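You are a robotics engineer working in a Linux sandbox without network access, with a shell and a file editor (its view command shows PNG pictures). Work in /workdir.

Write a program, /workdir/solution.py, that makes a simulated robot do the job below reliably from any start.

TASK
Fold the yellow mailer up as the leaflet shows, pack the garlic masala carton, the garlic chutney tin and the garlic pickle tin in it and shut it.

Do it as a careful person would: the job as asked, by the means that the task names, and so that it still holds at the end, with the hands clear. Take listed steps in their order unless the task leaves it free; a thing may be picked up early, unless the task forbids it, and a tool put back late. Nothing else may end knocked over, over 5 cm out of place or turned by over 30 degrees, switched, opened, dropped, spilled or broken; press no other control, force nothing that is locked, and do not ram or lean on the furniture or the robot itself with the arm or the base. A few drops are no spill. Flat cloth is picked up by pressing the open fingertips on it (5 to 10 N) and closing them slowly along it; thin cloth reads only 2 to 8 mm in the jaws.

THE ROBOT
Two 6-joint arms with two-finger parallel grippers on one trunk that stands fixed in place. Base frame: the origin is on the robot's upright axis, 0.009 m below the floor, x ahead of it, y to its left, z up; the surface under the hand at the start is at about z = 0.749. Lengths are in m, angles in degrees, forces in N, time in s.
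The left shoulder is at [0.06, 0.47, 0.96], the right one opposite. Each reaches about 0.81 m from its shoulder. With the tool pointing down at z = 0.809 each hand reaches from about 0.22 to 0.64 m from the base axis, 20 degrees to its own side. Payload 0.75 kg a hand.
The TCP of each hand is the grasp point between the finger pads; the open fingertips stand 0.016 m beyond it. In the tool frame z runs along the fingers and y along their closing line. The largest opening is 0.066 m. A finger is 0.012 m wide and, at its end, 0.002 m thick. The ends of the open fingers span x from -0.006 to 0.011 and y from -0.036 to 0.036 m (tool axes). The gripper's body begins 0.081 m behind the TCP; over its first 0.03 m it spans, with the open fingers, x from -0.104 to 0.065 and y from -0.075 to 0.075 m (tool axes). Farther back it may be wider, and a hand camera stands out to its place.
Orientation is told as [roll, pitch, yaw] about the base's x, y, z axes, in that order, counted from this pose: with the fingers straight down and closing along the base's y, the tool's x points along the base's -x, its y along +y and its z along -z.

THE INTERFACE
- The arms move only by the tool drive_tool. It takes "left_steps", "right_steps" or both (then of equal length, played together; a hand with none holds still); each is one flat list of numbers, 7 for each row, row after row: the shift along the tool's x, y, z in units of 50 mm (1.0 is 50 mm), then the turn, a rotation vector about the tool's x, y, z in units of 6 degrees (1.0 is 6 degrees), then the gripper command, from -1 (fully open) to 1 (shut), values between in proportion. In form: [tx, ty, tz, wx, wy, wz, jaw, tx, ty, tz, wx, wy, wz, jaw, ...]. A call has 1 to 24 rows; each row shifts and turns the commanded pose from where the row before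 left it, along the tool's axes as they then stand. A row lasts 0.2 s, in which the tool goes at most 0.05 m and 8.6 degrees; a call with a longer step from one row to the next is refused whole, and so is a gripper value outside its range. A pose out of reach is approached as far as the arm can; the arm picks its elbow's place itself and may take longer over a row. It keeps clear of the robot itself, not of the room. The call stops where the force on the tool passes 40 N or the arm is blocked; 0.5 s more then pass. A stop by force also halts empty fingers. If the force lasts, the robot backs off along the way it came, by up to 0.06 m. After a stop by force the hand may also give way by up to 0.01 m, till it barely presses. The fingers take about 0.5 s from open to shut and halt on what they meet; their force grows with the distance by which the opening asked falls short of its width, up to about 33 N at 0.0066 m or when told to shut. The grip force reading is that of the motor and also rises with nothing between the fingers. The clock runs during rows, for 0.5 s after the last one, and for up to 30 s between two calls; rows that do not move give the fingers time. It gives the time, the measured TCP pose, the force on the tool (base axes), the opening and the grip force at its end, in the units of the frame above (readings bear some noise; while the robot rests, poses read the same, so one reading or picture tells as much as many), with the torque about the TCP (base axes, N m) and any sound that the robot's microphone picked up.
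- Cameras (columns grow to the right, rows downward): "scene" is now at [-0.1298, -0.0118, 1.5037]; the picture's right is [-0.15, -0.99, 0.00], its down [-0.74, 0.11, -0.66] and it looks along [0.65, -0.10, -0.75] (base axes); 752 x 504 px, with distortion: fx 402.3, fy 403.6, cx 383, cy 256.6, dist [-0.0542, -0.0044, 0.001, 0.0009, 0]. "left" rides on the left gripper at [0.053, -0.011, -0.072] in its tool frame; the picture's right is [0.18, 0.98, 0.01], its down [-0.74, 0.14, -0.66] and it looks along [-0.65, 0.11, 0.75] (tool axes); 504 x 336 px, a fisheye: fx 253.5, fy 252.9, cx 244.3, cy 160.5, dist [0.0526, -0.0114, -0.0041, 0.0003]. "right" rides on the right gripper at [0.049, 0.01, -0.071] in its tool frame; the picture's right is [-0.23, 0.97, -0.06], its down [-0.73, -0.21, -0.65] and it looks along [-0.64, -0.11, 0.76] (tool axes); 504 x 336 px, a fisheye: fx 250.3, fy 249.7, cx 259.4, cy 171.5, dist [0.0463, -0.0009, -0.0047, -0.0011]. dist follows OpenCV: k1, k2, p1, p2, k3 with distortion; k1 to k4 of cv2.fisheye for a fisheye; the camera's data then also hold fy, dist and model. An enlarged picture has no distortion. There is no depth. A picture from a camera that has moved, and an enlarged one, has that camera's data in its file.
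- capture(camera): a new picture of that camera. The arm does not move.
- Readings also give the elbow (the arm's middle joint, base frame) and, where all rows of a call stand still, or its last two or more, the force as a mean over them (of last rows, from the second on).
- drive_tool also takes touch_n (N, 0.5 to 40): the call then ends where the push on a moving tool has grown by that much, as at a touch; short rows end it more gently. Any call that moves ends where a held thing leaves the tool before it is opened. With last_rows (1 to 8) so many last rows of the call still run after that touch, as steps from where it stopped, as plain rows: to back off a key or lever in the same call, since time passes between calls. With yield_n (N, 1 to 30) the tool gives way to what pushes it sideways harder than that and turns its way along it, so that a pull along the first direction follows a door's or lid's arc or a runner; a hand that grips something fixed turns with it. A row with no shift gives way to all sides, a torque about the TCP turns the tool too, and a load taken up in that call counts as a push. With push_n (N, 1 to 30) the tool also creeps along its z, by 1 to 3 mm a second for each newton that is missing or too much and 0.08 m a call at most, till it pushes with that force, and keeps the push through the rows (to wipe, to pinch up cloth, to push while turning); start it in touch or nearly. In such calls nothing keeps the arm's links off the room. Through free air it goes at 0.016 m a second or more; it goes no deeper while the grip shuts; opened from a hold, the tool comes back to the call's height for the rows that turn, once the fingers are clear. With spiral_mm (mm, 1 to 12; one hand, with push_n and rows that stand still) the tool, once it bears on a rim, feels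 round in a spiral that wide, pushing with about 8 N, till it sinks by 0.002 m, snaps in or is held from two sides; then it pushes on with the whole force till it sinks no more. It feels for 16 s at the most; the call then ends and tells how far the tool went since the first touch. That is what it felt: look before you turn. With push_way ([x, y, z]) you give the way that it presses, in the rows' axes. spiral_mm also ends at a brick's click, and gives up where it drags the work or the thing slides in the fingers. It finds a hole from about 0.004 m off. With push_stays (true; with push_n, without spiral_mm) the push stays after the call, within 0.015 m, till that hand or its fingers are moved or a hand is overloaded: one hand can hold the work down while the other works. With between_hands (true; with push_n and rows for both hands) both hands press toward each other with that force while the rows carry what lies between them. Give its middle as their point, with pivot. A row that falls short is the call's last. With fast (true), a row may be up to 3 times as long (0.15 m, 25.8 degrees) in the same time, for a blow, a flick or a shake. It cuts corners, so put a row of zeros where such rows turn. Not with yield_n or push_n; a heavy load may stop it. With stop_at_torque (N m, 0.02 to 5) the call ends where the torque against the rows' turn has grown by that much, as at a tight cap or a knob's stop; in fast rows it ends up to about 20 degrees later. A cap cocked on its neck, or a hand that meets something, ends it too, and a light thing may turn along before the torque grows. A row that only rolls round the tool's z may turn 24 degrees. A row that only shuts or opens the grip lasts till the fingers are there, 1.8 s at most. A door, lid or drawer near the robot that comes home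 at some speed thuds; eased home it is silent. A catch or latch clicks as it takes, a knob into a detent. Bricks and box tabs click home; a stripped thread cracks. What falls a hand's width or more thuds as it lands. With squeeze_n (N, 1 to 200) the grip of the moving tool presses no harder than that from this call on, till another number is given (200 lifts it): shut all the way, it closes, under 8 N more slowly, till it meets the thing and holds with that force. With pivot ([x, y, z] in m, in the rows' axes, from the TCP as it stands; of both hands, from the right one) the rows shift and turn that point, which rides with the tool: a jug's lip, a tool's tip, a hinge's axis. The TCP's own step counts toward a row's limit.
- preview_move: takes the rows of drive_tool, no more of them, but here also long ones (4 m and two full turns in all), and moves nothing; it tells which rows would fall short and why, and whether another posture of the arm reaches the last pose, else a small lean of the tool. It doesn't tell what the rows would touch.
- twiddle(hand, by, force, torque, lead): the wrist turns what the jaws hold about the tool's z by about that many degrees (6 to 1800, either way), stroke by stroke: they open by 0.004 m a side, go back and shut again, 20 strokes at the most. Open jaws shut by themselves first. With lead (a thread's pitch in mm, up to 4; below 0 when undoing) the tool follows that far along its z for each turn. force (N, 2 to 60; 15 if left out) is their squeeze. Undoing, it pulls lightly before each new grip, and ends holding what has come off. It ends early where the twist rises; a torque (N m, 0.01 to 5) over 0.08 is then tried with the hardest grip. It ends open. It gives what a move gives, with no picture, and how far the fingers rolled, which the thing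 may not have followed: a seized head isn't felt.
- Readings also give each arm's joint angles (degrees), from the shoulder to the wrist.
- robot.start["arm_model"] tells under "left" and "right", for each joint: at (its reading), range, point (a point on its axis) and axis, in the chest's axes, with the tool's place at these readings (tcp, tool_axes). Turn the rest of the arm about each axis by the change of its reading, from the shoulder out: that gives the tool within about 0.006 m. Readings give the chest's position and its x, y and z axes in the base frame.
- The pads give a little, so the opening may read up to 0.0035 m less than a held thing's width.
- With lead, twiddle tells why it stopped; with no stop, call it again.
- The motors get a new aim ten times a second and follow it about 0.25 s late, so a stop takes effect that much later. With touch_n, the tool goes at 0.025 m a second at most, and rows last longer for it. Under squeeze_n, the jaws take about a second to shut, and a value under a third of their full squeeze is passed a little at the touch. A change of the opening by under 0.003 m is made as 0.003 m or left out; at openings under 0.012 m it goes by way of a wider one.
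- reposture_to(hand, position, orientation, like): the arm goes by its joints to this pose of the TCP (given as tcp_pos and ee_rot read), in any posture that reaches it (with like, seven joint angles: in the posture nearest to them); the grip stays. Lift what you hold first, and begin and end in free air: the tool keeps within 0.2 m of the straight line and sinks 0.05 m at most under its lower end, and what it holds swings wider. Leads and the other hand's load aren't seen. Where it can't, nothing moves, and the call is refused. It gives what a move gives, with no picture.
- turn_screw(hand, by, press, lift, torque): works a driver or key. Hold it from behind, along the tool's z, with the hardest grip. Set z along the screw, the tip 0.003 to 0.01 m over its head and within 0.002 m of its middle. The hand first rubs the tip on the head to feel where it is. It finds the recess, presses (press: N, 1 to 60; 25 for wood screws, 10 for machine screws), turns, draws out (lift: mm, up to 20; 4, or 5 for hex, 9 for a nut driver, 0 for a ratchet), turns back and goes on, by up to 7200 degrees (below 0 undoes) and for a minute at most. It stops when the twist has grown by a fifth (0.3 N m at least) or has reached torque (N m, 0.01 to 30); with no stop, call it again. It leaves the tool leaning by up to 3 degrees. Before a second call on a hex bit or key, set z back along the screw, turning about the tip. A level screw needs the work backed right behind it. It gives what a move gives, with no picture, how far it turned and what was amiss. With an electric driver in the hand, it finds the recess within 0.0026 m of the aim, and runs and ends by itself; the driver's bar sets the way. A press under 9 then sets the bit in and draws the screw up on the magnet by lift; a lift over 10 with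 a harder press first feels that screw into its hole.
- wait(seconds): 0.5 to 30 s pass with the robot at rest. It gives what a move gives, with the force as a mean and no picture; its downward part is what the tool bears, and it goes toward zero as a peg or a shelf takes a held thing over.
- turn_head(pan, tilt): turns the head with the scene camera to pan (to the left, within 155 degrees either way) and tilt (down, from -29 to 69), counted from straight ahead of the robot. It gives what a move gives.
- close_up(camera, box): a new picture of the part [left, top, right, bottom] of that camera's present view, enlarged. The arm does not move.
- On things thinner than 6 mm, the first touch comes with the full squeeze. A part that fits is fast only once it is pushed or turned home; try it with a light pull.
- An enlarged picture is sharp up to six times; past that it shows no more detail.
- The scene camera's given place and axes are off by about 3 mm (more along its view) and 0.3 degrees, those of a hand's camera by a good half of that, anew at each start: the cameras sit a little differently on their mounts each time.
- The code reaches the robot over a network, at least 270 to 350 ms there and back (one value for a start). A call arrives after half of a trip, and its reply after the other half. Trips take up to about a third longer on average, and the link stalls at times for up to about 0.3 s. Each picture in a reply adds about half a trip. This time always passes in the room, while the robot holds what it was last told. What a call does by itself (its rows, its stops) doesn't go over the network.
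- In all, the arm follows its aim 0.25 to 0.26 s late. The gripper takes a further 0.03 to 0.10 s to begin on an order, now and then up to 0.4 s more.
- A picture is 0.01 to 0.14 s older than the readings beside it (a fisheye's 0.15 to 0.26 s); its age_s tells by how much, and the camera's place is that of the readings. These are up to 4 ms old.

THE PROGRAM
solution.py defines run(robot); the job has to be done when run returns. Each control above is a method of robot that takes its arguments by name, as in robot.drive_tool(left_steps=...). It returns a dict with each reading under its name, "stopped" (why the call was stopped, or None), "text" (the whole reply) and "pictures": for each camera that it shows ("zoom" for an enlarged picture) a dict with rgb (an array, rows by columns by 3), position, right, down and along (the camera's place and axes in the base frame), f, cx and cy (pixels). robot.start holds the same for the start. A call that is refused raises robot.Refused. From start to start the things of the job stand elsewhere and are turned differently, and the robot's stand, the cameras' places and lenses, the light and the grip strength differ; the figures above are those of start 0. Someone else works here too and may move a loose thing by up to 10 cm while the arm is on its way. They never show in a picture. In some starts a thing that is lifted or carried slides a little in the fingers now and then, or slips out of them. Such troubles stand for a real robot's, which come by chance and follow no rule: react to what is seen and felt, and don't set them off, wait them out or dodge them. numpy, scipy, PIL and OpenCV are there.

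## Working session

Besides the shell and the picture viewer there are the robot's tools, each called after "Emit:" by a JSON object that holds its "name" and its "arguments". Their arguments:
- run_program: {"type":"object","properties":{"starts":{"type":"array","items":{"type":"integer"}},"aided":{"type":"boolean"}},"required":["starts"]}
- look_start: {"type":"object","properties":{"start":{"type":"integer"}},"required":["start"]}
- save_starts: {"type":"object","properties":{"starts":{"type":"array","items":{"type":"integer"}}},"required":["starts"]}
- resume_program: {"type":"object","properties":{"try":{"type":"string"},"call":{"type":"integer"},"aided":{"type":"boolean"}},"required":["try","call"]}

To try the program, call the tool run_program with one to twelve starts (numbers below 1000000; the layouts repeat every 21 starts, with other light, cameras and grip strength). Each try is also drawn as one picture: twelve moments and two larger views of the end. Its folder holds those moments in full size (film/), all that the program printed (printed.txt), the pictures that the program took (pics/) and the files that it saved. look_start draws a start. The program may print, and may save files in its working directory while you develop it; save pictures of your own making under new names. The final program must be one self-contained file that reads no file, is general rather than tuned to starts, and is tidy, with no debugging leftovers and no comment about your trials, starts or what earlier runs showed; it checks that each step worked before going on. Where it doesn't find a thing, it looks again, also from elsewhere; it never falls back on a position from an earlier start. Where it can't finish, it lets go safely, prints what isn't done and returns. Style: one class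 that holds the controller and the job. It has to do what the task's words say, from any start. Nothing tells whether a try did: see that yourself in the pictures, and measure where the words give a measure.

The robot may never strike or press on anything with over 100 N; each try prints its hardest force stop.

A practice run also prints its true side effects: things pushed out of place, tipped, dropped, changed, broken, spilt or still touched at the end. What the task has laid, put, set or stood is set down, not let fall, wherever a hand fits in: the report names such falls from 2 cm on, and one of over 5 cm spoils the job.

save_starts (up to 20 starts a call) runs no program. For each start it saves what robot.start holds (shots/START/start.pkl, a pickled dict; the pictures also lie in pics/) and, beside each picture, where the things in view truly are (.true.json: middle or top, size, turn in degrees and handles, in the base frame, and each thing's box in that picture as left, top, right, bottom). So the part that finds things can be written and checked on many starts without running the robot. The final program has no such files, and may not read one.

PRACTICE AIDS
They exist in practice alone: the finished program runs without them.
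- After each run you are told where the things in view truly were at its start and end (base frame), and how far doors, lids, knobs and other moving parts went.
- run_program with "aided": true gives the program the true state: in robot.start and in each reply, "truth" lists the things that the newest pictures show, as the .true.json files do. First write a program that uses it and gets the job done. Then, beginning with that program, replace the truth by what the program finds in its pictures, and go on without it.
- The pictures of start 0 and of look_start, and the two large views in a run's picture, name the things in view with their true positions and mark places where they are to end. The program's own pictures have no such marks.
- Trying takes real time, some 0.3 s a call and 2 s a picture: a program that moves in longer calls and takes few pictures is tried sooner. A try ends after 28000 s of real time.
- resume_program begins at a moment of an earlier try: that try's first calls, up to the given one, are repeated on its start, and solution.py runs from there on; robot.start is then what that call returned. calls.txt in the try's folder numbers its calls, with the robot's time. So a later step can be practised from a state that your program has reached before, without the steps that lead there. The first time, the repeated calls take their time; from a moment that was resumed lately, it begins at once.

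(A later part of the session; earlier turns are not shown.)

```bash
cd /workdir && cat src/c_eyes.py
```

```text
    # ------------------------------------------------------------------ seeing the mailer

    def build_blank(self):
        """Sample the panels' edges on both faces and draw a map of the flat blank."""
        self.map = np.full((500, 500), 255, np.uint8)
        edges = []
        for k, (name, side) in enumerate(PARTS):
            half = np.array(PANELS[name][3], float)
            both = [half, half[::-1] * [1, -1]]
            loops = [both[side < 0] if PANELS[name][2] == 90 else np.vstack(both)]
            cv2.fillPoly(self.map, [np.int32(np.round(loops[0] + [150, 250]))], k)
            if name == "base":
                loops += [(np.array(SLOT) * [x, y])[::x * y] for x in (1, -1) for y in (1, -1)]
            for loop in loops:
                for a, b in zip(loop, np.roll(loop, -1, 0)):
                    count, (x, y) = int(norm(b - a) // 4), unit(b - a)
                    edges += [[*a + (b - a) * (i + 0.5) / count, face, y, -x, 0, k]
                              for i in range(count) for face in (1.5, -1.5)]
        edges = np.array(edges)
        self.points, self.outward, self.owner = edges[:, :3], edges[:, 3:6], edges[:, 6].astype(int)
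        self.cut = self.panel_at(self.points + 2 * self.outward) == 255

    def panel_at(self, points):
        cell = np.clip(np.round(points[..., :2] + [150, 250]), 0, 499).astype(int)
        return self.map[cell[..., 1], cell[..., 0]]

    def angles(self, h):
        return {name: self.folds[part(name, SIDE[h])] for name in PANELS}

    def slope(self, h, name):
        return np.degrees(np.arccos(min(frame(name, self.angles(h))[2, 2], 1)))

    def expect(self, h, **angles):
        for name, angle in angles.items():
            self.folds[part(name, SIDE[h])] = angle

    def shape(self, place, folds):
        """The panels' frames and the edge samples in the base frame."""
        frames = [place]
        for (name, side), angle in zip(PARTS[1:], folds[1:]):
            frames.append(frames[part(PANELS[name][0], side)] @ crease(name, side, angle))
        frames = np.array(frames)
        own = frames[self.owner]
        return frames, np.einsum("nij,nj->ni", own[:, :3, :3], self.points) + own[:, :3, 3]

    def picture(self, camera, box=None):
        """A picture with its camera's true pose, its yellowness and what hides things in it."""
        if box is None:
            reply = self.robot.capture(camera=camera)
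        else:
            reply = self.robot.close_up(camera=camera, box=box)
        view = dict(reply["pictures"][camera if box is None else "zoom"])
        view["pose"] = pose(np.array(view["position"]) * 1e3,
                            np.c_[view["right"], view["down"], view["along"]])
        if camera in SIDE:
            view["mount"] = inv(self.reading(camera)) @ view["pose"]
            view["pose"] = self.camera(camera, self.joints(camera), view["mount"])
        smooth = cv2.GaussianBlur(np.float32(view["rgb"]), (0, 0), 0.9)
        yellow = np.maximum(smooth[..., 1] - smooth[..., 2], 0)
        view["yellow"] = yellow / max(np.percentile(yellow, 98), 30)
        view["arms"] = [self.balls(h, self.joints(h), self.width(h)) for h in SIDE]
        return view

    def camera(self, h, q, mount):
        return self.tool(h, q) @ nudge(self.errors[h][2]) @ mount

    def outline(self, view, place, folds):
        """The edge samples at which the yellow should end, their pixels and their normals."""
        frames, points = self.shape(place, folds)
        eye, axes = view["pose"][:3, 3], frames[self.owner, :3, :3]
        rays, ranges = unit(points - eye), norm(points - eye, axis=1)
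        outward = np.einsum("nij,nj->ni", axes, self.outward)
        face = axes[:, :, 2] * self.points[:, 2:]
        pixels = project(view, points)
        seen = ((pixels > 6) & (pixels < np.array(view["yellow"].shape[::-1]) - 7)).all(1)
        if eye[0] < DECK[0]:
            seen &= eye[0] + rays[:, 0] * (DECK[1] - eye[2]) / rays[:, 2] > DECK[0] + 8
        for centres, radii in view["arms"]:
            along, away = rays @ (centres - eye).T, norm(centres - eye, axis=1)
            seen &= ~((away ** 2 - along ** 2 < (radii + 3) ** 2) & (along > radii + 10)
                      & (along < ranges[:, None] + radii)).any(1)
        on_card, probes = np.zeros(len(points), bool), [points, points - face + 3 * outward]
        for k, back in enumerate(inv(frames)):
            start, ends = apply(back, eye), apply(back, probes)
            share = start[2] / (start[2] - ends[..., 2] + 1e-9)
            hit = self.panel_at(start + (ends - start) * share[..., None]) == k
            seen &= ~(hit[0] & (self.owner != k) & ((1 - share[0]) * ranges > 2))
            on_card |= hit[1]
        flank = (outward * rays).sum(1)
        flutes = self.cut & (flank < -0.35)
        seen &= np.where((face * rays).sum(1) < 0, flutes | ~on_card, flutes & on_card)
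        dark = project(view, points + np.where(flank[:, None] < -0.35, -face, outward)) - pixels
        normals = unit(project(view, points + np.cross(outward, face)) - pixels)[:, ::-1] * [1, -1]
        normals *= np.sign((normals * dark).sum(1))[:, None]
        return seen, pixels[seen], normals[seen]

    def search(self, view, place, pivot, spread):
        """The mailer's best pose within a wide spread, by a shrinking random search."""
        seen = self.outline({**view, "arms": []}, place, self.folds)[0]
        frames, points = self.shape(place, self.folds)
        outward = np.einsum("nij,nj->ni", frames[self.owner, :3, :3], self.outward)[seen][::2]
        points, shade = points[seen][::2] - pivot, np.log(view["yellow"] + 0.25)
        random = np.random.default_rng(0)
        tries = random.uniform(-1, 1, (6000, 6)) * spread
        for probe, scatter in ((14, 0.12), (10, 0.08), (7, 0.05), (5, 0.025), (3, 0)):
            turns, shifts = from_turn(tries[:, 3:]).transpose(0, 2, 1), pivot + tries[:, None, :3]
            light, dark = (sample(shade, project(view, (points + d * outward) @ turns + shifts))
                           for d in (-probe, probe))
            best = tries[np.argsort(-np.nansum(np.clip(light - dark, -0.45, 0.45), 1))[:20]]
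            tries = np.repeat(best, 50, 0) + random.normal(size=(1000, 6)) * spread * scatter
        return nudge(best[0], pivot) @ place

    def align(self, view, place, folds, pivot, spread):
        """Pull the model's edges onto the picture's.

        Gives the pose, the folds, the share of edges that were met and the fit's covariance.
        """
        loose = np.flatnonzero(spread)
        prior, change = np.diag(np.r_[spread[loose], 0.5] ** -2.0), np.zeros(len(spread))

        def state(x):
            return nudge(x, pivot) @ place, folds + x[6:]

        for reach in (14, 9, 6, 4, 3, 2.5):
            seen, pixels, normals = self.outline(view, *state(change))
            offsets, contrast = find_edges(view["yellow"], pixels, normals, reach)
            moved = [project(view, self.shape(*state(change + d))[1][seen])
                     for d in np.eye(len(change))[loose] * 0.1]
            slopes = np.c_[((moved - pixels) * normals).sum(2).T / 0.1, np.ones(len(pixels))]
            step = np.zeros(len(prior))
            for _ in range(6):
                miss = offsets - slopes @ step
                weight = np.clip(contrast / 0.08 - 0.5, 0, 1) / (1 + (4 * miss / reach) ** 2) / 2
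                cover = inv(slopes.T * weight @ slopes + prior)
                step = cover @ (slopes.T @ (weight * offsets) - prior @ np.r_[change[loose], 0])
            change[loose] += step[:-1]
        met = ((abs(miss) < 1.5) & (contrast > 0.06)).sum() / max(len(miss), 60)
        return *state(change), met, cover

    def scan(self, view, k, angles):
        """Set one fold to the angle at which the picture shows the most of the model's edges."""
        scores = []
        for self.folds[k] in angles:
            _, pixels, normals = self.outline(view, self.mailer, self.folds)
            offsets, contrast = find_edges(view["yellow"], pixels, normals, 5)
            found = np.clip(contrast / 0.08 - 0.5, 0, 1) * (1 - (offsets / 6) ** 2)
            scores.append((found - 0.45).sum())
        self.folds[k] = angles[np.argmax(scores)]

    def zoom(self, border):
        """A close-up of the mailer and of a border round it, in pixels."""
        pixels = project(self.scene, self.shape(self.mailer, self.folds)[1])
        corners = [pixels.min(0) - border, pixels.max(0) + border]
        corners = np.clip(corners, 0, self.scene["yellow"].shape[::-1])
        return self.picture("scene", [int(x) for x in corners.ravel()])

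    def look(self, h=LEFT, height=0, **unsure):
        """Measure the mailer's pose and folds; true if it lies about where it was thought to.

        Folds named with a range of angles are searched over that range.
        """
        before = self.mailer
        spread = np.r_[8, 8, height, 0, 0, 3, 0, np.where(abs(self.folds[1:]) > 4, 4, 1.5)]
        for attempt in range(3):
            if attempt:
                self.mailer = self.search(self.zoom(90), before, before[:3, 3],
                                          np.array([80, 80, 0, 0, 0, 20]) * (attempt + 0.5))
            view, pivot = self.zoom(22), self.mailer[:3, 3]
            if unsure:
                self.mailer = self.align(view, self.mailer, self.folds, pivot, spread)[0]
            for name, (low, high) in unsure.items():
                self.scan(view, part(name, SIDE[h]), np.arange(low, high + 1, 4.0))
                spread[6 + part(name, SIDE[h])] = 8
            place, folds, met, _ = self.align(view, self.mailer, self.folds, pivot, spread)
            if met > 0.6:
                self.mailer, self.folds = place, folds
                return steps_between(before, place, 12, 5) < 1
        self.mailer = before
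        raise RuntimeError("the mailer is not in the shape that it should have")

    def find_blank(self):
        """Find the flat blank, and the table's height from its size in the picture."""
        for pan in (0, 30, -30):
            self.reply = self.robot.turn_head(pan=pan, tilt=52)
            self.scene = self.picture("scene")
            guess = pose(rot("z", pan) @ [340, 0, 745], rot("z", pan))
            self.mailer = self.search(self.scene, guess, guess[:3, 3], [140, 200, 0, 0, 0, 55])
            try:
                self.look(height=30)
                return self.look(height=5)
            except RuntimeError:
                continue
        raise RuntimeError("the mailer is not to be seen")

    # ------------------------------------------------------------------ calibrating the arms

    def sighting(self, h, spread):
        """A hand camera's pose over the blank as its picture shows it, or None."""
        view, q = self.picture(h), self.joints(h)
        pivot = self.tool(h, q)[:3, 3]
        place = self.search(view, self.mailer, pivot, np.repeat(spread, 3))
        loose = np.r_[np.repeat([20, 8], 3), np.zeros(len(PARTS))]
        place, _, met, cover = self.align(view, place, self.folds, pivot, loose)
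        if met < 0.6:
            return None
        noise = cover[:6, :6] + np.diag(np.repeat([0.4, 0.1], 3) ** 2)
        return {"joints": q, "mount": view["mount"], "view": view,
                "tool": self.mailer @ inv(place) @ view["pose"] @ inv(view["mount"]),
                "weight": inv(np.linalg.cholesky(noise))}

    @staticmethod
    def camera_shift(views):
        """How far a hand camera sits off its given place, from the open fingers' outlines."""
        red = np.mean([view["rgb"][..., 0] for view in views], 0) / 120
        view = {**views[0], "pose": np.mean([view["mount"] for view in views], 0)}
        shift = np.zeros(3)
        edges = np.array([np.linspace(*(edge * [1, side, 1])[::side], 10)
                          for side in (1, -1) for edge in FINGER_EDGES])

        def misses(x, ends, normals, clear):
            off = project(view, edges - x).reshape(-1, 2) - ends
            return np.r_[(off * normals).sum(1)[clear], 0.2 * x]

        for reach in (12, 6, 3, 2):
            pixels = project(view, edges - shift)
            normals = (unit(np.gradient(pixels, axis=1))[..., ::-1] * [-1, 1]).reshape(-1, 2)
            offsets, contrast = find_edges(red, pixels.reshape(-1, 2), normals, reach)
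            ends = pixels.reshape(-1, 2) + normals * offsets[:, None]
            shift = least_squares(misses, shift, loss="cauchy", f_scale=reach / 5,
                                  args=(ends, normals, contrast > 0.06)).x
        return shift

    def fit_errors(self, h, sightings):
        """Find the errors of an arm's joints, stand and camera that explain its sightings."""
        likely = np.zeros((3, 6))
        likely[2, :3] = self.camera_shift([seen["view"] for seen in sightings])
        spread = np.array([[2, 1.5, 1.5, 3, 3, 3], [6, 6, 6, 0.4, 0.4, 0.4],
                           [0.3, 0.3, 0.4, 0.2, 0.2, 0.2]])

        def misses(x):
            self.errors[h] = x.reshape(3, 6)
            off = [seen["weight"] @ difference(self.camera(h, seen["joints"], np.eye(4)),
                                               seen["tool"]) for seen in sightings]
            return np.r_[np.ravel(off), ((self.errors[h] - likely) / spread).ravel()]

        fit = least_squares(misses, self.errors[h].ravel(), loss="soft_l1", f_scale=2, ftol=1e-4)
        self.errors[h] = fit.x.reshape(3, 6)

    def calibrate(self, h):
        """Look at the flat blank with a hand's camera from many sides and fit the arm's errors."""
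        stations = [((70, 110, 120), 12, 110, -20), ((100, 150, 70), 5, 90, 10),
                    ((30, 120, 70), 40, 100, 0), ((110, 170, 60), 25, 30, -40),
                    ((20, 190, 50), 8, 90, -90), ((20, 20, 45), 20, 90, -80),
                    ((150, 110, 55), 35, 130, -110), ((130, 90, 50), 18, 150, -190)]
        sightings = []
        for (x, y, z), tilt, toward, spin in stations * 2:
            x, y, z = self.mailer[:3, 3] * [0.7, 0.8 * SIDE[h], 1] + [x + 100, y, z]
            tips = self.at(h, hand((x, y, z + 40 * (not sightings)), tilt, toward, spin),
                           mailer=np.eye(4))[0]
            if self.margin(h, tips) < 3:
                continue
            self.swing({h: [self.solve(h, tips)]}, OPEN)
            self.move({h: self.by(h, (0, 0, -4))}, free=True)
            if len(sightings) % 4 == 0 and not self.look():
                sightings = []
            seen = self.sighting(h, (8, 3) if sightings else (20, 8))
            if seen:
                sightings.append(seen)
                self.fit_errors(h, sightings)
            if len(sightings) == len(stations):
                break
        self.move({h: self.by(h, (0, 0, 60))})
        self.home(h)
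        if len(sightings) < 5:
            raise RuntimeError(f"the {h} hand's camera does not make out the blank")
```

```bash
cd /workdir && cat src/d_goods.py
```

```text
    # ------------------------------------------------------------------ the table and the goods

    def from_above(self, view, image, centre, half, height):
        """An image of the view, laid on a level plane, and the places of its cells."""
        axes = [np.arange(c - r, c + r, max(half) / 200) for c, r in zip(centre, half)]
        places = np.stack(np.meshgrid(*axes, self.mailer[2, 3] + height), -1)[:, :, 0]
        return sample(np.float32(image), project(view, places)), places

    @staticmethod
    def patches(mask, places):
        """Convex outlines and areas of the patches of a mask from above."""
        cell, mask = places[0, 1, 0] - places[0, 0, 0], np.uint8(mask)
        for kind, size in ((cv2.MORPH_CLOSE, 3), (cv2.MORPH_OPEN, 4)):
            mask = cv2.morphologyEx(mask, kind, np.ones((int(size / cell) * 2 + 1,) * 2))
        contours = cv2.findContours(mask, cv2.RETR_EXTERNAL, cv2.CHAIN_APPROX_SIMPLE)[0]
        return [(places[tuple(cv2.convexHull(contour)[:, 0].T[::-1])],
                 cv2.contourArea(contour) * cell ** 2) for contour in contours]

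    def find_table(self):
        """The table runs along its wood's grain and comes at least as near as the blank."""
        red, _ = self.from_above(self.scene, self.scene["rgb"][..., 0], (480, 0), (220, 480), 0)
        dy, dx = np.gradient(cv2.GaussianBlur(np.log(np.nan_to_num(red) + 10), (0, 0), 1.5))
        grain = cv2.blur(np.dstack([dx * dx - dy * dy, 2 * dx * dy]), (21, 21))
        votes, bins = np.histogram(bearing(grain[..., 0], grain[..., 1]) / 2, 50, (-50, 50))
        square = pose(self.mailer[:3, 3], rot("z", bins[votes.argmax()] + 1))
        blank = apply(inv(square) @ self.mailer, self.points)
        self.table = square @ pose((blank[:, 0].min(), 0, 0))

    def find_leaflet(self):
        """The leaflet's foot is the long near edge of the white patch behind the blank."""
        centre = self.mailer[:3, 3]
        white, places = self.from_above(self.scene, self.scene["rgb"].min(2),
                                        centre[:2] + [400, 0], (250, 480), 0)
        behind = abs(norm(places - centre, axis=2) - 445) < 115
        mask = white > np.nanpercentile(white[behind], [15, 97]).mean()
        feet = [(norm(b - a), (a + b) / 2, bearing(*(rot("z", 90) @ (b - a))[:2]))
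                for hull, area in self.patches(mask, places) if area > 15000
                for a, b in zip(hull, np.roll(hull, -1, 0))]
        feet = [foot for foot in feet if abs(foot[2]) < 50 and norm(foot[1] - centre) < 560]
        if feet:
            _, middle, direction = max(feet, key=lambda foot: foot[0])
            self.leaflet = pose(middle, rot("z", direction))

    def work_place(self, h, x, y, yaw, flat=False):
        """A pose for the mailer near the wished one, on the table and short of the leaflet."""
        place = pose((x, y * SIDE[h], self.mailer[2, 3]), rot("z", yaw * SIDE[h]))
        bearers = [(x, y * side, 0) for x, y in ((-60, 100), (-25, 165)) for side in (1, -1)]
        shift = max(0, -apply(inv(self.table) @ place, bearers)[:, 0].min())
        if flat and self.leaflet is not None:
            shift = min(shift, -apply(inv(self.leaflet) @ place, self.points)[:, 0].max() - 12)
        return pose(self.table[:3, 0] * shift) @ place

    def spot(self, name, view, centre, half):
        """Note a good's place and direction, if the picture shows it in that area."""
        channel, height = GOODS[name][:2]
        rgb = cv2.GaussianBlur(np.float32(view["rgb"]), (0, 0), 0.8) + 8
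        tint = np.log(rgb[..., channel] / np.delete(rgb, channel, 2).max(2))
        tint, places = self.from_above(view, tint, centre, half, height - 1.5)
        if channel == 0:  # wood is reddish itself
            tint -= np.median(np.r_[tint[tint > 0.1], np.zeros(tint.size // 12)]) + 0.25
        eye, found = view["pose"][:3, 3], []
        for level in (0, 0.12, 0.25):
            for hull, area in self.patches(tint > level, places):
                foot = eye + (hull - eye) * (1 + height / (eye[2] - hull[0, 2]))
                size, both = cv2.intersectConvexConvex(*np.float32([hull[:, :2], foot[:, :2]]))
                if size > 400 and area < 8000:
                    middle, sides, yaw = cv2.minAreaRect(both)
                    colour = np.nanpercentile(tint[norm(places[..., :2] - middle, axis=2) < 35], 92)
                    if min(sides) > 14 and max(sides) < 100 and colour > max(0.22, level + 0.12):
                        found.append((colour ** 2 * size, middle, yaw + 90 * (sides[0] < sides[1])))
        if found:
            _, middle, yaw = max(found)
            self.goods[name] = pose((*middle, self.mailer[2, 3] - 1.5), rot("z", yaw))
        return bool(found)

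    def find_goods(self, *names):
        """Look for goods with the head's camera, then with the hands' along the deck."""
        self.home(LEFT, RIGHT)
        view = self.picture("scene")
        missing = [name for name in names if not self.spot(name, view, (480, 0), (300, 600))
                   or self.goods[name][0, 3] < DECK[0] + 65]
        for y in (400, 200):
            for h in SIDE:
                if missing:
                    above = hand((320, y, self.mailer[2, 3] + 270), spin=-170, lean=25)
                    self.go(h, self.at(h, above, OPEN, mailer=np.eye(4)))
                    view = self.picture(h)
                    missing = [name for name in missing
                               if not self.spot(name, view, (300, y * SIDE[h]), (200, 220))]
                    self.home(h)
        if missing:
            raise RuntimeError(f"the {missing[0]} is not to be seen")

    @staticmethod
    def before(tips, up=0):
        """The pose from which a grasp is aimed."""
        return pose((0, 0, up)) @ tips @ pose((10, 0, -60))

    def grasp(self, name, place, leans):
        """The most comfortable grasp of a good: its margin, the hand and the fingertips' pose."""
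        options = []
        h = LEFT if place[1, 3] > 0 else RIGHT
        for lean in leans:
            for yaw in range(0, 360, 180 if name == CARTON else 20):
                tips = place @ pose(axes=rot("z", yaw)) @ hand((0, 0, 9), spin=180, lean=lean)
                margin = min(self.margin(h, stage)
                             for stage in (tips, self.before(tips), self.before(tips, 40)))
                ease = min(margin, 12) - abs(lean) / 10 - abs(self.solve(h, tips, 1)[5] + 70) / 60
                options.append((ease, margin, h, tips))
        return max(options, key=lambda option: option[0])[1:]

    def take(self, name, leans):
        """Pick a good up across its width, aiming by the hand's camera; gives the hand."""
        for _ in range(8):
            margin, h, tips = self.grasp(name, self.goods[name], leans)
            if margin < 1:
                self.rake(h, name)
                continue
            self.go(h, (self.before(tips, 40), OPEN))
            for _ in range(4):
                self.move({h: (self.before(tips), OPEN, np.zeros(3))}, free=True)
                last = self.goods[name]
                if not self.spot(name, self.picture(h), last[:2, 3], (140, 140)):
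                    break
                now = self.goods[name]
                twist = ((heading(now) - heading(last) + 90) % 180 - 90) * (name == CARTON)
                tips = nudge(np.r_[(now - last)[:3, 3], 0, 0, twist], last[:3, 3]) @ tips
                if self.margin(h, tips) < -2:
                    break
                if norm((now - last)[:3, 3]) < 8 and abs(twist) < 12:
                    self.move({h: (tips @ pose((0, 0, -26)), OPEN, np.zeros(3))}, free=True)
                    self.move({h: (tips, OPEN, np.zeros(3))}, step=9)
                    self.move({h: self.by(h, gap=0)}, still=3, squeeze_n=12)
                    if self.has_good(h):
                        return h
                    self.move({h: self.by(h, gap=OPEN)}, still=2)
            self.move({h: self.by(h, (0, 0, 60))})
            self.find_goods(name)
        raise RuntimeError(f"the {name} cannot be picked up")

    def rake(self, h, name):
        """Draw a good that is too far off to be grasped toward the arm's shoulder."""
        place = self.goods[name][:3, 3]
        outward = pose(place, rot("z", bearing(*(place - SHOULDER[h])[:2])))
        way = [(outward @ hand((x, 0, z), lean=50), 36, np.zeros(3))
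               for x, z in ((20, 100), (62, 45), (62, 9), (-20, 9), (-10, 9), (-10, 100))]
        if self.margin(h, way[2][0], 36) < -2:
            raise RuntimeError(f"the {name} is out of reach")
        self.go(h, way[0])
        self.move({h: way[1:]}, step=12)
        self.find_goods(name)

    def has_good(self, h):
        return self.width(h) > 12

    def put_down(self, h):
        """Open the fingers a little and draw them off the good."""
        self.move({h: self.by(h, gap=min(OPEN, self.width(h) + 7))}, still=3)
        self.move({h: self.by(h, (0, 0, 30))}, step=8, squeeze_n=200)

    def set_aside(self, names, areas):
        """Set the goods aside that lie in these areas: (pose, length, right edge, left edge)."""
        def room(points):
            local = [(*apply(inv(place), points).T, *sizes) for place, *sizes in areas]
            return np.min([np.max([x - length, right - y, y - left], 0)
                           for x, y, _, length, right, left in local], 0)

        def handy(place, name):
            return self.grasp(name, place, GOODS[name][3:])[0] > 4

        grid = np.array([(x, y, self.mailer[2, 3] - 1.5)
                         for x in range(280, 690, 15) for y in range(-540, 541, 15)])
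        x, y, _ = apply(inv(self.table), grid).T
        grid = grid[(x > 45) & (abs(y + 40) < 560) & (room(grid) > 42)]
        if self.leaflet is not None:
            x, y, _ = apply(inv(self.leaflet), grid).T
            grid = grid[(x < -110) | (abs(y) > 330)]
        for name in [*names] * 3:
            place = self.goods[name]
            if room(place[:3, 3]) > 25 and handy(place, name):
                continue
            h = self.take(name, (0, -15, -30, -45, 20))
            place, grip = self.goods[name], self.tips(h)
            here = place[:3, 3]
            others = [good[:3, 3] for other, good in self.goods.items() if other != name]
            free = grid[norm(grid[:, None] - others, axis=2).min(1) > 90]
            motions = (nudge(np.r_[point - here, 0, 0, twist], here)
                       for point in free[np.argsort(norm(free - here, axis=1))]
                       for twist in (0, 35, -35, 70, -70))
            motion = next((motion for motion in motions
                           if all(self.margin(h, blend(grip, motion @ grip, share)) > 5 * share
                                  for share in np.arange(1, 0, -0.1))
                           and handy(motion @ place, name)), np.eye(4))
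            self.move({h: [(pose((0, 0, 36)) @ tips, 0, np.zeros(3))
                           for tips in (grip, motion @ grip)]}, step=18, free=True)
            if self.has_good(h):
                self.move({h: self.by(h, (0, 0, -37))}, step=8)
                self.put_down(h)
            self.move({h: self.by(h, (0, 0, 60))})
            self.find_goods(name)

    def stow(self, h, name):
        """Set the held good down in the tray, where the wings and the flap will miss it."""
        def at(x, y, z):
            return self.mailer @ hand((x, y, z + 10.5), spin=180, lean=lean), 0, np.zeros(3)

        _, _, (ahead, side), lean = GOODS[name]
        half, taken = self.width(h) / 2 + 1, self.by(h)
        self.move({h: self.by(h, (0, 0, 80))})
        lifted = self.want[h]
        self.swing({h: [self.solve(h, at(-25, 280 * SIDE[h], 85)[0])]})
        if not self.look():
            self.swing({h: [lifted]})
            self.move({h: taken}, step=10)
            self.put_down(h)
            return self.move({h: self.by(h, (0, 0, 60))})
        y = side * (58 - half)
        land, stay = {1: (52 - half, 60 - half), 0: (4, 4), -1: (half - 58, half - 51)}[ahead]
        if self.has_good(h):
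            self.move({h: [at(-20, y, 85), at(np.clip(land, -20, 12), y, 70), at(land, y, 33)]},
                      step=20, free=True)
        if self.has_good(h):
            self.move({h: [at(land, y, -1), at(stay, y, -1)]}, step=5)
            self.put_down(h)
        self.move({h: self.by(h, (-12, 0, 65))})
        self.leave(h)
        return self.look()

    def pack(self, name):
        for _ in range(5):
            self.relocate(self.work_place(LEFT, 345, 0, 0))
            self.find_goods(name)
            if (abs(apply(inv(self.mailer), self.goods[name][:3, 3]))[:2] < [55, 80]).all():
                return
            self.set_aside([name], [(self.mailer, 999, -225, 225)])
            self.stow(self.take(name, GOODS[name][3:]), name)
        raise RuntimeError(f"the {name} is not in the mailer")
```

```bash
cd /workdir && cat src/e_fold.py
```

```text
    # ------------------------------------------------------------------ moves on the card

    def hold(self, h, spots, tilts, z=0, gap=56, force=11):
        """Hold the mailer down with the open fingers' tips, at the first spot within reach."""
        def at(choice, height, out=0, push=0):
            x, y, tilt = choice
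            tips = hand((x - out / 10, y + out, z + height), tilt, spin=-90)
            return self.at(h, tips, gap, (0, 0, -push))

        for _ in range(5):
            best = max(((*spot, tilt) for spot in spots for tilt in tilts),
                       key=lambda choice: min(self.margin(h, at(choice, 10)[0], gap), 4))
            self.go(h, at(best, 125 - z, 200 - best[1]))
            if self.look():
                self.move({h: [at(best, 100 - z, 8), at(best, 25)]}, free=True)
                self.move({h: at(best, 11)}, free=True)
                self.move({h: [at(best, 4), at(best, 4, 0, force)]}, step=3)
                if self.look():
                    return
                self.leave(h)
        raise RuntimeError("the mailer does not stay under the hand")

    def leave(self, h):
        """Take a hand up off the mailer and out to its own side."""
        _, y, z = apply(inv(self.mailer), self.tips(h)[:3, 3])
        up, out = max(25, 90 - z), max(30, 215 - y * SIDE[h])
        self.move({h: self.by(h, (0, 0, 10))}, step=5)
        self.move({h: [self.by(h, (0, 0, up)), self.by(h, (-10, out, up + 40))]})

    def grab_wall(self, h):
        """Hold the finished tray by a side wall."""
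        def at(shift, gap=34, push=0):
            return self.at(h, hand(np.add((-40, 94.7, 42), shift), lean=30), gap, (0, 0, -push))

        for _ in range(5):
            self.go(h, at((-10, 70, 80)))
            if self.look():
                self.move({h: at((-10, 0, 40))}, free=True)
                self.move({h: at(0)})
                self.move({h: at(0, 0)}, still=3, squeeze_n=200)
                if 6 < self.width(h) < 13:
                    self.move({h: at(0, 0, 8)})
                    return self.look()
                self.free_wall(h)
        raise RuntimeError("the tray's wall cannot be grasped")

    def free_wall(self, h):
        self.move({h: self.by(h)})
        self.move({h: self.by(h, gap=30)}, still=2)
        self.move({h: [self.by(h, (-12, 0, 40)), self.by(h, (-10, 140, 80))]})

    def lift_edge(self, h, name, x, y, radius, top, force):
        """Bend a flat panel up by the friction of the shut fingers on its free edge.

        The other hand, which holds the mailer down, pushes back.
        """
        def at(angle, out, up, push=0):
            tips = self.at(h, hand((x, y + radius * cos(angle) + out, radius * sin(angle) + up), 7))
            return tips[0], 0, push * unit((holder - tips[0])[:3, 3] * [1, 1, 0])

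        def stroke(way, step):
            self.move({h: way, other: [(holder, self.gap[other], press - 0.8 * push)
                                       for _, _, push in way]}, step)

        other = OTHER[h]
        holder, press = self.tips(other), self.force[other]
        for depth, more in ((4, 0), (4.5, 0.5), (3.5, 1), (5, -0.5), (2.5, 0.5), (6, 1.5), (4, 0)):
            start, push = self.slope(h, name), force + more
            self.go(h, at(0, 25, 70))
            self.move({h: at(0, 10, 20)}, free=True, squeeze_n=200)
            self.move({h: at(0, 9, 5)}, free=True)
            self.move({h: at(0, 9, -depth)}, step=3)
            landed = apply(self.tool(h, self.joints(h)), TIP)[2] - self.mailer[2, 3]
            angles = np.linspace(0, top, 6)[1:]
            if start < 4:
                stroke([at(0, 2, landed - 1, push)], 2)
                stroke([at(0, 0, landed + 4, push)], 1)
                stroke([at(angle, min(angle / 20, 2), landed, np.interp(angle, (36, 60), (push, 2)))
                        for angle in angles], 3)
            else:
                stroke([at(0, 2, landed - 1), at(0, -8, landed + 4)], 1.5)
                stroke([at(angle, -8, 0) for angle in angles], 3)
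            stroke([at(top / 2, 4, 0), at(top / 2, 25, 5), at(top / 2, 45, 55)], 12)
            self.look(h, **{name: (0, 76)})
            if self.slope(h, name) > 17:
                return
        raise RuntimeError(f"the {h} {name} does not come up off the table")

    def pinch(self, h, name, point, toward, bend=1, spin=0, gap=40, back=50, **angles):
        """Take a panel by its faces, coming along its plane; angles bend it as the jaws shut."""
        grip, angles = hand((*point, 0), 90, toward, spin), {**self.angles(h), **angles}
        now, held = frame(name, self.angles(h)) @ grip, frame(name, angles) @ grip

        def at(off, up=0, opening=gap):
            x, y, z = apply(now, (0, 0, -off))
            z = up + max(z, 4 + abs(held[2, 1]) * gap / 2)
            return self.at(h, pose((x, y, z), held[:3, :3]), opening)

        self.go(h, at(back + 15, 25), bend)
        self.move({h: at(back)}, free=True)
        self.move({h: [at(25), at(0)]}, step=14)
        self.move({h: at(0, 0, 8)}, still=1, squeeze_n=200)
        self.move({h: self.at(h, held)}, still=2)
        self.pinched[h] = name, grip
        if self.has_card(h):
            self.expect(h, **angles)
        return self.has_card(h)

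    def regrip(self, h, name, point, toward):
        """Slide the jaws along the card that they hold, and pinch it at another point."""
        if self.has_card(h):
            self.pinched[h] = name, hand((*point, 0), 90, toward)
            held = frame(name, self.angles(h)) @ self.pinched[h][1]
            self.move({h: self.by(h, gap=16)}, still=1)
            self.move({h: self.at(h, held @ pose((0, 0, -10)), 16)}, step=10, free=True)
            self.move({h: self.at(h, held, 8)}, step=4, still=1)
            self.move({h: self.at(h, held)}, still=2)

    def has_card(self, h):
        return 0.8 < self.width(h) < 6

    def turn(self, h, mailer=None, hold=0, **goal):
        """Bend creases to these angles by the pinched panel, and slide the mailer to a pose."""
        if not self.has_card(h):
            return
        (name, grip), start = self.pinched[h], self.angles(h)
        mailer = self.mailer if mailer is None else mailer
        count = np.ceil(max([steps_between(self.mailer, mailer, 12, 4),
                             *(abs(goal[key] - start[key]) / 5 for key in goal)]))
        way = []
        for share in np.arange(1, count + 1) / count:
            angles = {key: a + (goal.get(key, a) - a) * share for key, a in start.items()}
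            way.append(self.at(h, frame(name, angles) @ grip,
                               mailer=blend(self.mailer, mailer, share)))
        self.move({h: way}, step=12, turn=8)
        self.mailer = mailer
        self.expect(h, **goal)
        if hold:
            self.wait(hold)

    def release(self, h, gap=30, back=60, away=(0, 40, 50)):
        self.move({h: self.by(h, gap=gap)}, still=1)
        self.move({h: self.by(h, (0, 0, 8), back)}, step=15)
        self.move({h: self.by(h, away)})

    def relocate(self, place, near=(25, 8)):
        """Slide the mailer to a pose, unless it is near it: by a side wall, or else by a wing."""
        for _ in range(3):
            if steps_between(self.mailer, place, *near) < 1:
                return
            h = RIGHT if heading(self.mailer) + heading(place) > self.mailer[1, 3] / 3 else LEFT
            if self.angles(h)["inner"] > 70:
                self.grab_wall(h)
                tips = inv(self.mailer) @ self.tips(h)
                self.move({h: [(blend(self.mailer, place, share) @ tips, 0, np.zeros(3))
                               for share in (0, 0.5, 1)]}, step=10, turn=3)
                self.mailer = place
                self.free_wall(h)
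            else:
                self.pinch(h, "wing", (205, 120), 30, gap=30)
                self.turn(h, place)
                self.release(h, away=(0, 90, 20))
            self.look()

    # ------------------------------------------------------------------ the steps of the job

    def survey(self):
        """Find the mailer, the table and the leaflet, and calibrate both arms on the blank."""
        self.home(LEFT, RIGHT)
        self.find_blank()
        self.find_table()
        self.find_leaflet()
        for h in SIDE:
            self.calibrate(h)

    def ear_reach(self, h):
        tips = frame("back_ear", {"back": 9, "back_ear": 45}) @ hand((103, 120, 0), 90, 60)
        q = self.solve(h, self.at(h, tips)[0], -1)
        return min(*(q - JOINT_RANGE[0]), *(JOINT_RANGE[1] - q))

    def make_room(self):
        front, back = sorted(SIDE, key=self.ear_reach)
        flat, middle = self.work_place(back, 340, 20, 5, True), self.work_place(front, 340, 0, 0)
        beside = sorted((-155 * SIDE[back], 250 * SIDE[back]))
        self.find_goods(*GOODS)
        self.set_aside(GOODS, [
            (self.mailer, 270, *beside), (flat, 280, *beside), (flat, 65, -235, 235),
            (self.work_place(front, 395, 70, -24), 65,
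             *sorted((-235 * SIDE[front], 290 * SIDE[front]))),
            (middle, 999, -235, 235), (middle, 30, -325, 325)])

    def raise_wall(self, h, wall):
        """Fold the back or the front wall up, with one of its ears as a handle."""
        ahead, ear = (1 if wall == "back" else -1), wall + "_ear"
        places = [self.work_place(h, 340, 20, 5, True),
                  self.work_place(OTHER[h] if wall == "back" else h, 395, 70, -24),
                  self.work_place(h, 340, 0, 0)]
        start, end = places[:2] if wall == "back" else places[1:]
        for _ in range(4):
            if wall == "front":
                self.relocate(start)
            spots = [(90, 90), (160, 70)] if self.angles(h)["back"] < 10 else []
            self.hold(OTHER[h], [*spots, (10 * ahead, 153), (10 * ahead, 195)], (14, 27, 36))
            if self.slope(h, ear) < 17:
                self.lift_edge(h, ear, 88 * ahead, 95, 56, 57, 4)
            now, far = self.angles(h), wall == "back" and self.ear_reach(h) < 1
            raised = {wall: max(now[wall], 4.5 + 4.5 * ahead),
                      ear: max(now[ear], 49.5 - 4.5 * ahead - 0.6 * now[wall])}
            self.pinch(h, ear, (103 * ahead, 120),
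                       *((115, 1) if far else (96 - 36 * ahead, -ahead)), **raised)
            self.leave(OTHER[h])
            self.home(OTHER[h])
            if wall == "back":
                self.turn(h, start)
            if not far:
                self.turn(h, **{wall: 70, ear: 20})
                self.turn(h, **{wall: 110, ear: 0})
                self.turn(h, **{wall: 140, ear: -24})
                self.turn(h, end)
                self.turn(h, hold=15, **{wall: 148})
                self.turn(h, **{wall: 86, ear: 5})
            self.release(h)
            self.look(h, **{wall: (0, 100)})
            if self.angles(h)[wall] > 72:
                return
        raise RuntimeError(f"the {wall} wall does not stay up")

    def fold_ears(self, h):
        self.relocate(self.work_place(h, 340, 0, 0))
        self.hold(OTHER[h], [(0, 153)], [27])
        for ear in ("back_ear", "front_ear"):
            for top in (136, 142, 148):
                wall = self.angles(h)["back"]
                if ear == "back_ear":
                    self.pinch(h, ear, (101, 128), 58, -1, back=55)
                    self.turn(h, back_ear=40)
                    self.turn(h, back_ear=70, back=min(wall, 75))
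                else:
                    self.pinch(h, ear, (-101, 125), 180, back=40)
                self.turn(h, hold=15, **{ear: top})
                self.turn(h, **{ear: 82})
                self.turn(h, back=wall)
                self.release(h, back=35, away=(-10, 50, 50))
                self.look(h, **{ear: (-8, 100)})
                if self.angles(h)[ear] > 68:
                    break
            else:
                raise RuntimeError(f"the {h} {ear} does not stay folded in")
        self.leave(OTHER[h])

    def crease_side(self, h):
        """Soften the creases at the foot and the top of an outer wall.

        The jaws reach over the inner wall's own crease, lest it give way instead of the top one.
        """
        self.relocate(self.work_place(h, 340, 0, 0))
        self.hold(OTHER[h], [(-15, 44)], [12], gap=28)
        for _ in range(4):
            if self.slope(h, "inner") < 17:
                self.lift_edge(h, "inner", 0, 165, 63, 76, 3.5)
            top = max(self.slope(h, "inner"), 42) - self.angles(h)["outer"]
            self.pinch(h, "inner", (-5, 210), 104, back=45, top=top, inner=0)
            self.turn(h, outer=45, top=30)
            self.turn(h, hold=3, outer=92, top=5)
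            self.turn(h, outer=48, top=25)
            self.regrip(h, "top", (-10, 164.5), 110)
            self.turn(h, hold=8, outer=28, top=74)
            self.turn(h, outer=34, top=46)
            self.release(h, gap=22, back=75, away=(0, 60, 10))
            self.look(h, outer=(0, 80), inner=(-20, 40))
            if self.angles(h)["outer"] > 20:
                return
        raise RuntimeError(f"the {h} outer wall does not come up")

    def gather(self, h):
        """Draw the front and the back wall upright, by pressing on the ears of one side."""
        now = self.angles(h)

        def at(share, up, push=0):
            angles = {**now, **{wall: now[wall] + (91 - now[wall]) * share
                                for wall in ("back", "front")}}
            ends = []
            for ear, ahead in (("back_ear", 1), ("front_ear", -1)):
                rim = np.array([(ahead * np.interp(y, (95, 127, 151), (121.5, 119, 106)), y, 0)
                                for y in range(100, 150)])
                nearest = abs(apply(frame(ear, now), rim)[:, 0] - 33 * ahead).argmin()
                ends.append(apply(frame(ear, angles), rim[nearest]))
            y = unit(ends[0] - ends[1])
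            x = unit(np.cross(y, [0, -sin(5), -cos(5)]))
            tips = pose(np.mean(ends, 0) + [0, 0, up], np.c_[x, y, np.cross(x, y)])
            return self.at(h, tips, norm(ends[0] - ends[1]) - 2, (0, 0, -push))

        self.move({h: at(0, 30)}, free=True)
        self.move({h: at(0, 10)}, free=True)
        self.move({h: [at(0, 1), at(0, -2, 8)]}, step=3)
        for share in (0.5, 1):
            self.move({h: at(share, -3, 8)}, still=1)

    def rolling(self, h, outer, curl, push=0, shift=(0, 0, 0)):
        """The target at which the leading finger lies on a side wall that is rolled so far."""
        top, slope = min(90, 0.85 * curl), outer + curl
        panel = frame("inner", {"outer": outer, "top": top, "inner": curl - top})
        tilt = np.interp(slope, (90, 150, 185, 230), (30, 26, 24, 0))
        point = apply(panel, (-16, np.interp(slope, (150, 200), (210, 216)), -2))
        if slope < 73:
            point = apply(panel, (-16, 228, -1.5)) + [0, 1 - 18 * cos(73), -18 * sin(73)]
        gap = min(62, (102 - point[1]) / cos(tilt)) if slope > 175 else 62
        force = push * np.array([0, -sin(max(slope, 73)) * (slope < 180), cos(max(slope, 73))])
        return self.at(h, hand(point + shift, tilt, lean=15) @ pose((0, gap / 2, 0)), gap, force)

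    def roll_side(self, h):
        """Roll a side wall up and in over the ears, till its tabs click into the base."""
        def at(z, gap=0, push=0, y=94.7):
            return self.at(h, hand((-16, y, z), lean=15), gap, (0, 0, -push))

        other, clicks = OTHER[h], self.clicks
        self.move({other: [self.by(other, (0, 0, 12)), self.by(other, (0, 0, 90))]}, step=20)
        if self.angles(other)["inner"] > 70:
            self.hold(other, [(-15, 95)], [14], 62.5, gap=40, force=6)
        else:
            self.look()
            self.gather(other)
        now = self.angles(h)
        start = now["outer"], now["top"] + now["inner"], 0
        self.go(h, self.rolling(h, *start, (0, 40, 50)))
        self.move({h: self.rolling(h, *start, (0, 25, 0))}, free=True)
        stages = [start, (70, 56, 1), (84, 70, 1.5), (88, 88, 2), (89, 105, 3), (90, 125, 3),
                  (90, 145, 2), (90, 168, 0)]
        self.move({h: [self.rolling(h, *stage) for a, b in zip(stages, stages[1:])
                       for stage in np.linspace(a, b, 4)]}, step=6)
        self.expect(h, outer=90, top=85, inner=95, back=89, front=89, back_ear=90, front_ear=90)
        for _ in range(3):
            for _ in range(4):
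                self.move({h: at(20)}, still=3, squeeze_n=200)
                flat = self.width(h) < 11
                self.move({h: at(12, 0, 10)}, step=2)
                if flat or self.clicks >= clicks + 2:
                    break
            self.move({h: at(18)}, step=3)
            self.move({h: at(18, 26)}, still=2)
            self.move({h: at(80, 26)})
            self.move({h: at(80)}, still=1, free=True)
            self.move({h: [at(68, y=93.5), at(62.5, 0, 21, 93.5)]}, step=3, still=4)
            self.move({h: at(80)}, step=6)
            if self.clicks >= clicks + 2:
                self.expect(h, top=90, inner=90)
                self.leave(h)
                self.leave(other)
                return self.look()
            self.move({h: [at(80, 50, y=80), at(40, 50, y=80), at(20, 26, y=89)]}, step=6)
        raise RuntimeError(f"the {h} inner wall's tabs do not click home")

    def fold_wing(self, h):
        self.relocate(self.work_place(RIGHT, 362, 0, -7 * (1 - SIDE[h])), (16, 5))
        self.grab_wall(OTHER[h])
        for top in (152, 156, 160):
            self.pinch(h, "wing", (213, 125), 0, gap=26, back=45)
            self.turn(h, hold=15, wing=top)
            self.turn(h, wing=90)
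            self.release(h, gap=24, back=45, away=(0, 110, 20))
            self.look(h, flap=(-24, 12), wing=(0, 110))
            if self.angles(h)["wing"] > 80:
                break
        else:
            raise RuntimeError(f"the {h} wing does not stay folded in")
        if h == LEFT:
            self.free_wall(RIGHT)

    def fold_flap(self):
        for _ in range(3):
            self.pinch(RIGHT, "flap", (287, 45), 48, spin=180, gap=30)
            self.turn(RIGHT, hold=10, flap=100)
            self.turn(RIGHT, flap=56)
            self.release(RIGHT, gap=24, away=(0, 50, 50))
            self.look(flap=(-20, 80))
            if self.angles(RIGHT)["flap"] > 40:
                return
        raise RuntimeError("the tuck flap does not stay bent")

    def cupping(self, lid, flap, radius, lean, slack=0, push=0, up=0):
        """The target at which one finger lies on the tuck flap and the other behind the lid."""
        angles = {"back": 90, "lid": lid, "flap": flap}
        point = apply(frame("flap", angles), (244.8 + radius, 20, -1.5))
        gap = min(OPEN, (radius * sin(flap) + 1.5 - 1.5 * cos(flap) + slack) / cos(lid - lean))
        tips = pose(point, rot("y", -lean)) @ hand((gap / 2, 0, up), 21, spin=-90)
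        return self.at(RIGHT, tips, gap, (0, 0, -push))

    def pressing(self, lid, lean=0, gap=60, push=3):
        """The target at which the fingertips lie on the lid near its front edge."""
        point = apply(frame("lid", {"back": 90, "lid": lid}), (210, 20, -1.5))
        tips = pose(point, rot("y", -lean)) @ hand((-gap / 2, 0, 0), 18, spin=-90)
        return self.at(RIGHT, tips, gap, (0, 0, -push))

    def shut_lid(self):
        """Squeeze the flap against the lid, lower both into the tray and press the lid home."""
        def cup(*stages):
            self.move({RIGHT: [self.cupping(*stage) for a, b in zip(stages, stages[1:])
                               for stage in np.linspace(a, b, 5)]}, step=4)

        lid, flap = self.angles(RIGHT)["lid"], self.angles(RIGHT)["flap"]
        self.go(RIGHT, self.at(RIGHT, hand((0, 200, 250), 21, spin=-90), 60))
        for up in (30, 8):
            self.move({RIGHT: self.cupping(lid, flap, 46, lid, 20, 0, up)}, free=True)
        cup((lid, flap, 46, lid, 14, 0), (0, 75, 46, 0, 10, 1), (0, 95, 46, 0, 5, 3),
            (0, 115, 44, 0, 3, 4), (0, 132, 42, 0, 0, 3), (0, 147, 42, 0, 0, 0))
        self.free_wall(LEFT)
        cup((0, 147, 42, 0, 0, 4), (15, 147, 42, 15, 0, 8), (30, 147, 42, 30, 0, 8),
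            (45, 145, 42, 38, 0, 5), (60, 135, 37, 37, 0, 4), (72, 112, 33, 36, 0, 4))
        self.move({RIGHT: [self.pressing(74, 20, 48), self.pressing(77)]}, step=4, turn=4)
        for _ in range(3):
            self.move({RIGHT: [self.pressing(84, push=4), self.pressing(90, push=6),
                               self.pressing(91, push=14)]}, step=3, still=5)
            self.leave(RIGHT)
            self.wait(5)
            self.expect(RIGHT, lid=90, flap=90)
            self.look(lid=(30, 94))
            if self.angles(RIGHT)["lid"] > 86:
                return
            self.move({RIGHT: self.pressing(self.angles(RIGHT)["lid"] - 25, push=0)}, free=True)
        raise RuntimeError("the lid does not stay shut")

    def steps(self):
        second, first = sorted(SIDE, key=self.ear_reach)
        return [("setting the goods aside", self.make_room),
                ("raising the back wall", self.raise_wall, first, "back"),
                ("raising the front wall", self.raise_wall, second, "front"),
                *((f"folding the {h} ears in", self.fold_ears, h) for h in (second, first)),
                *(step for h in (first, second)
                  for step in ((f"raising the {h} outer wall", self.crease_side, h),
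                               (f"rolling the {h} inner wall in", self.roll_side, h))),
                *((f"packing the {name}", self.pack, name) for name in GOODS),
                *((f"folding the {h} wing", self.fold_wing, h) for h in SIDE),
                ("folding the tuck flap", self.fold_flap),
                ("shutting the lid", self.shut_lid)]

    def let_go(self):
        """Open both hands a little and take them clear."""
        for h in SIDE:
            if norm(self.want[h][:3] - HOME) > 1:
                self.move({h: self.by(h, gap=min(OPEN, self.width(h) + 16))}, still=3)
                self.move({h: self.by(h, (0, 0, 10), 45)}, step=8)
                self.leave(h)
                self.home(h)

    def run(self):
        todo = [("the whole job",)]
        try:
            self.survey()
            todo = self.steps()
            while todo:
                _, step, *arguments = todo[0]
                step(*arguments)
                todo.pop(0)
        except (RuntimeError, self.robot.Refused) as trouble:
            print(f"Stopped: {trouble}. Not done: {', '.join(step[0] for step in todo)}.")
        try:
            self.let_go()
        except (RuntimeError, self.robot.Refused) as trouble:
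            print(f"The hands are not clear: {trouble}.")


def run(robot):
    MailerJob(robot).run()
```

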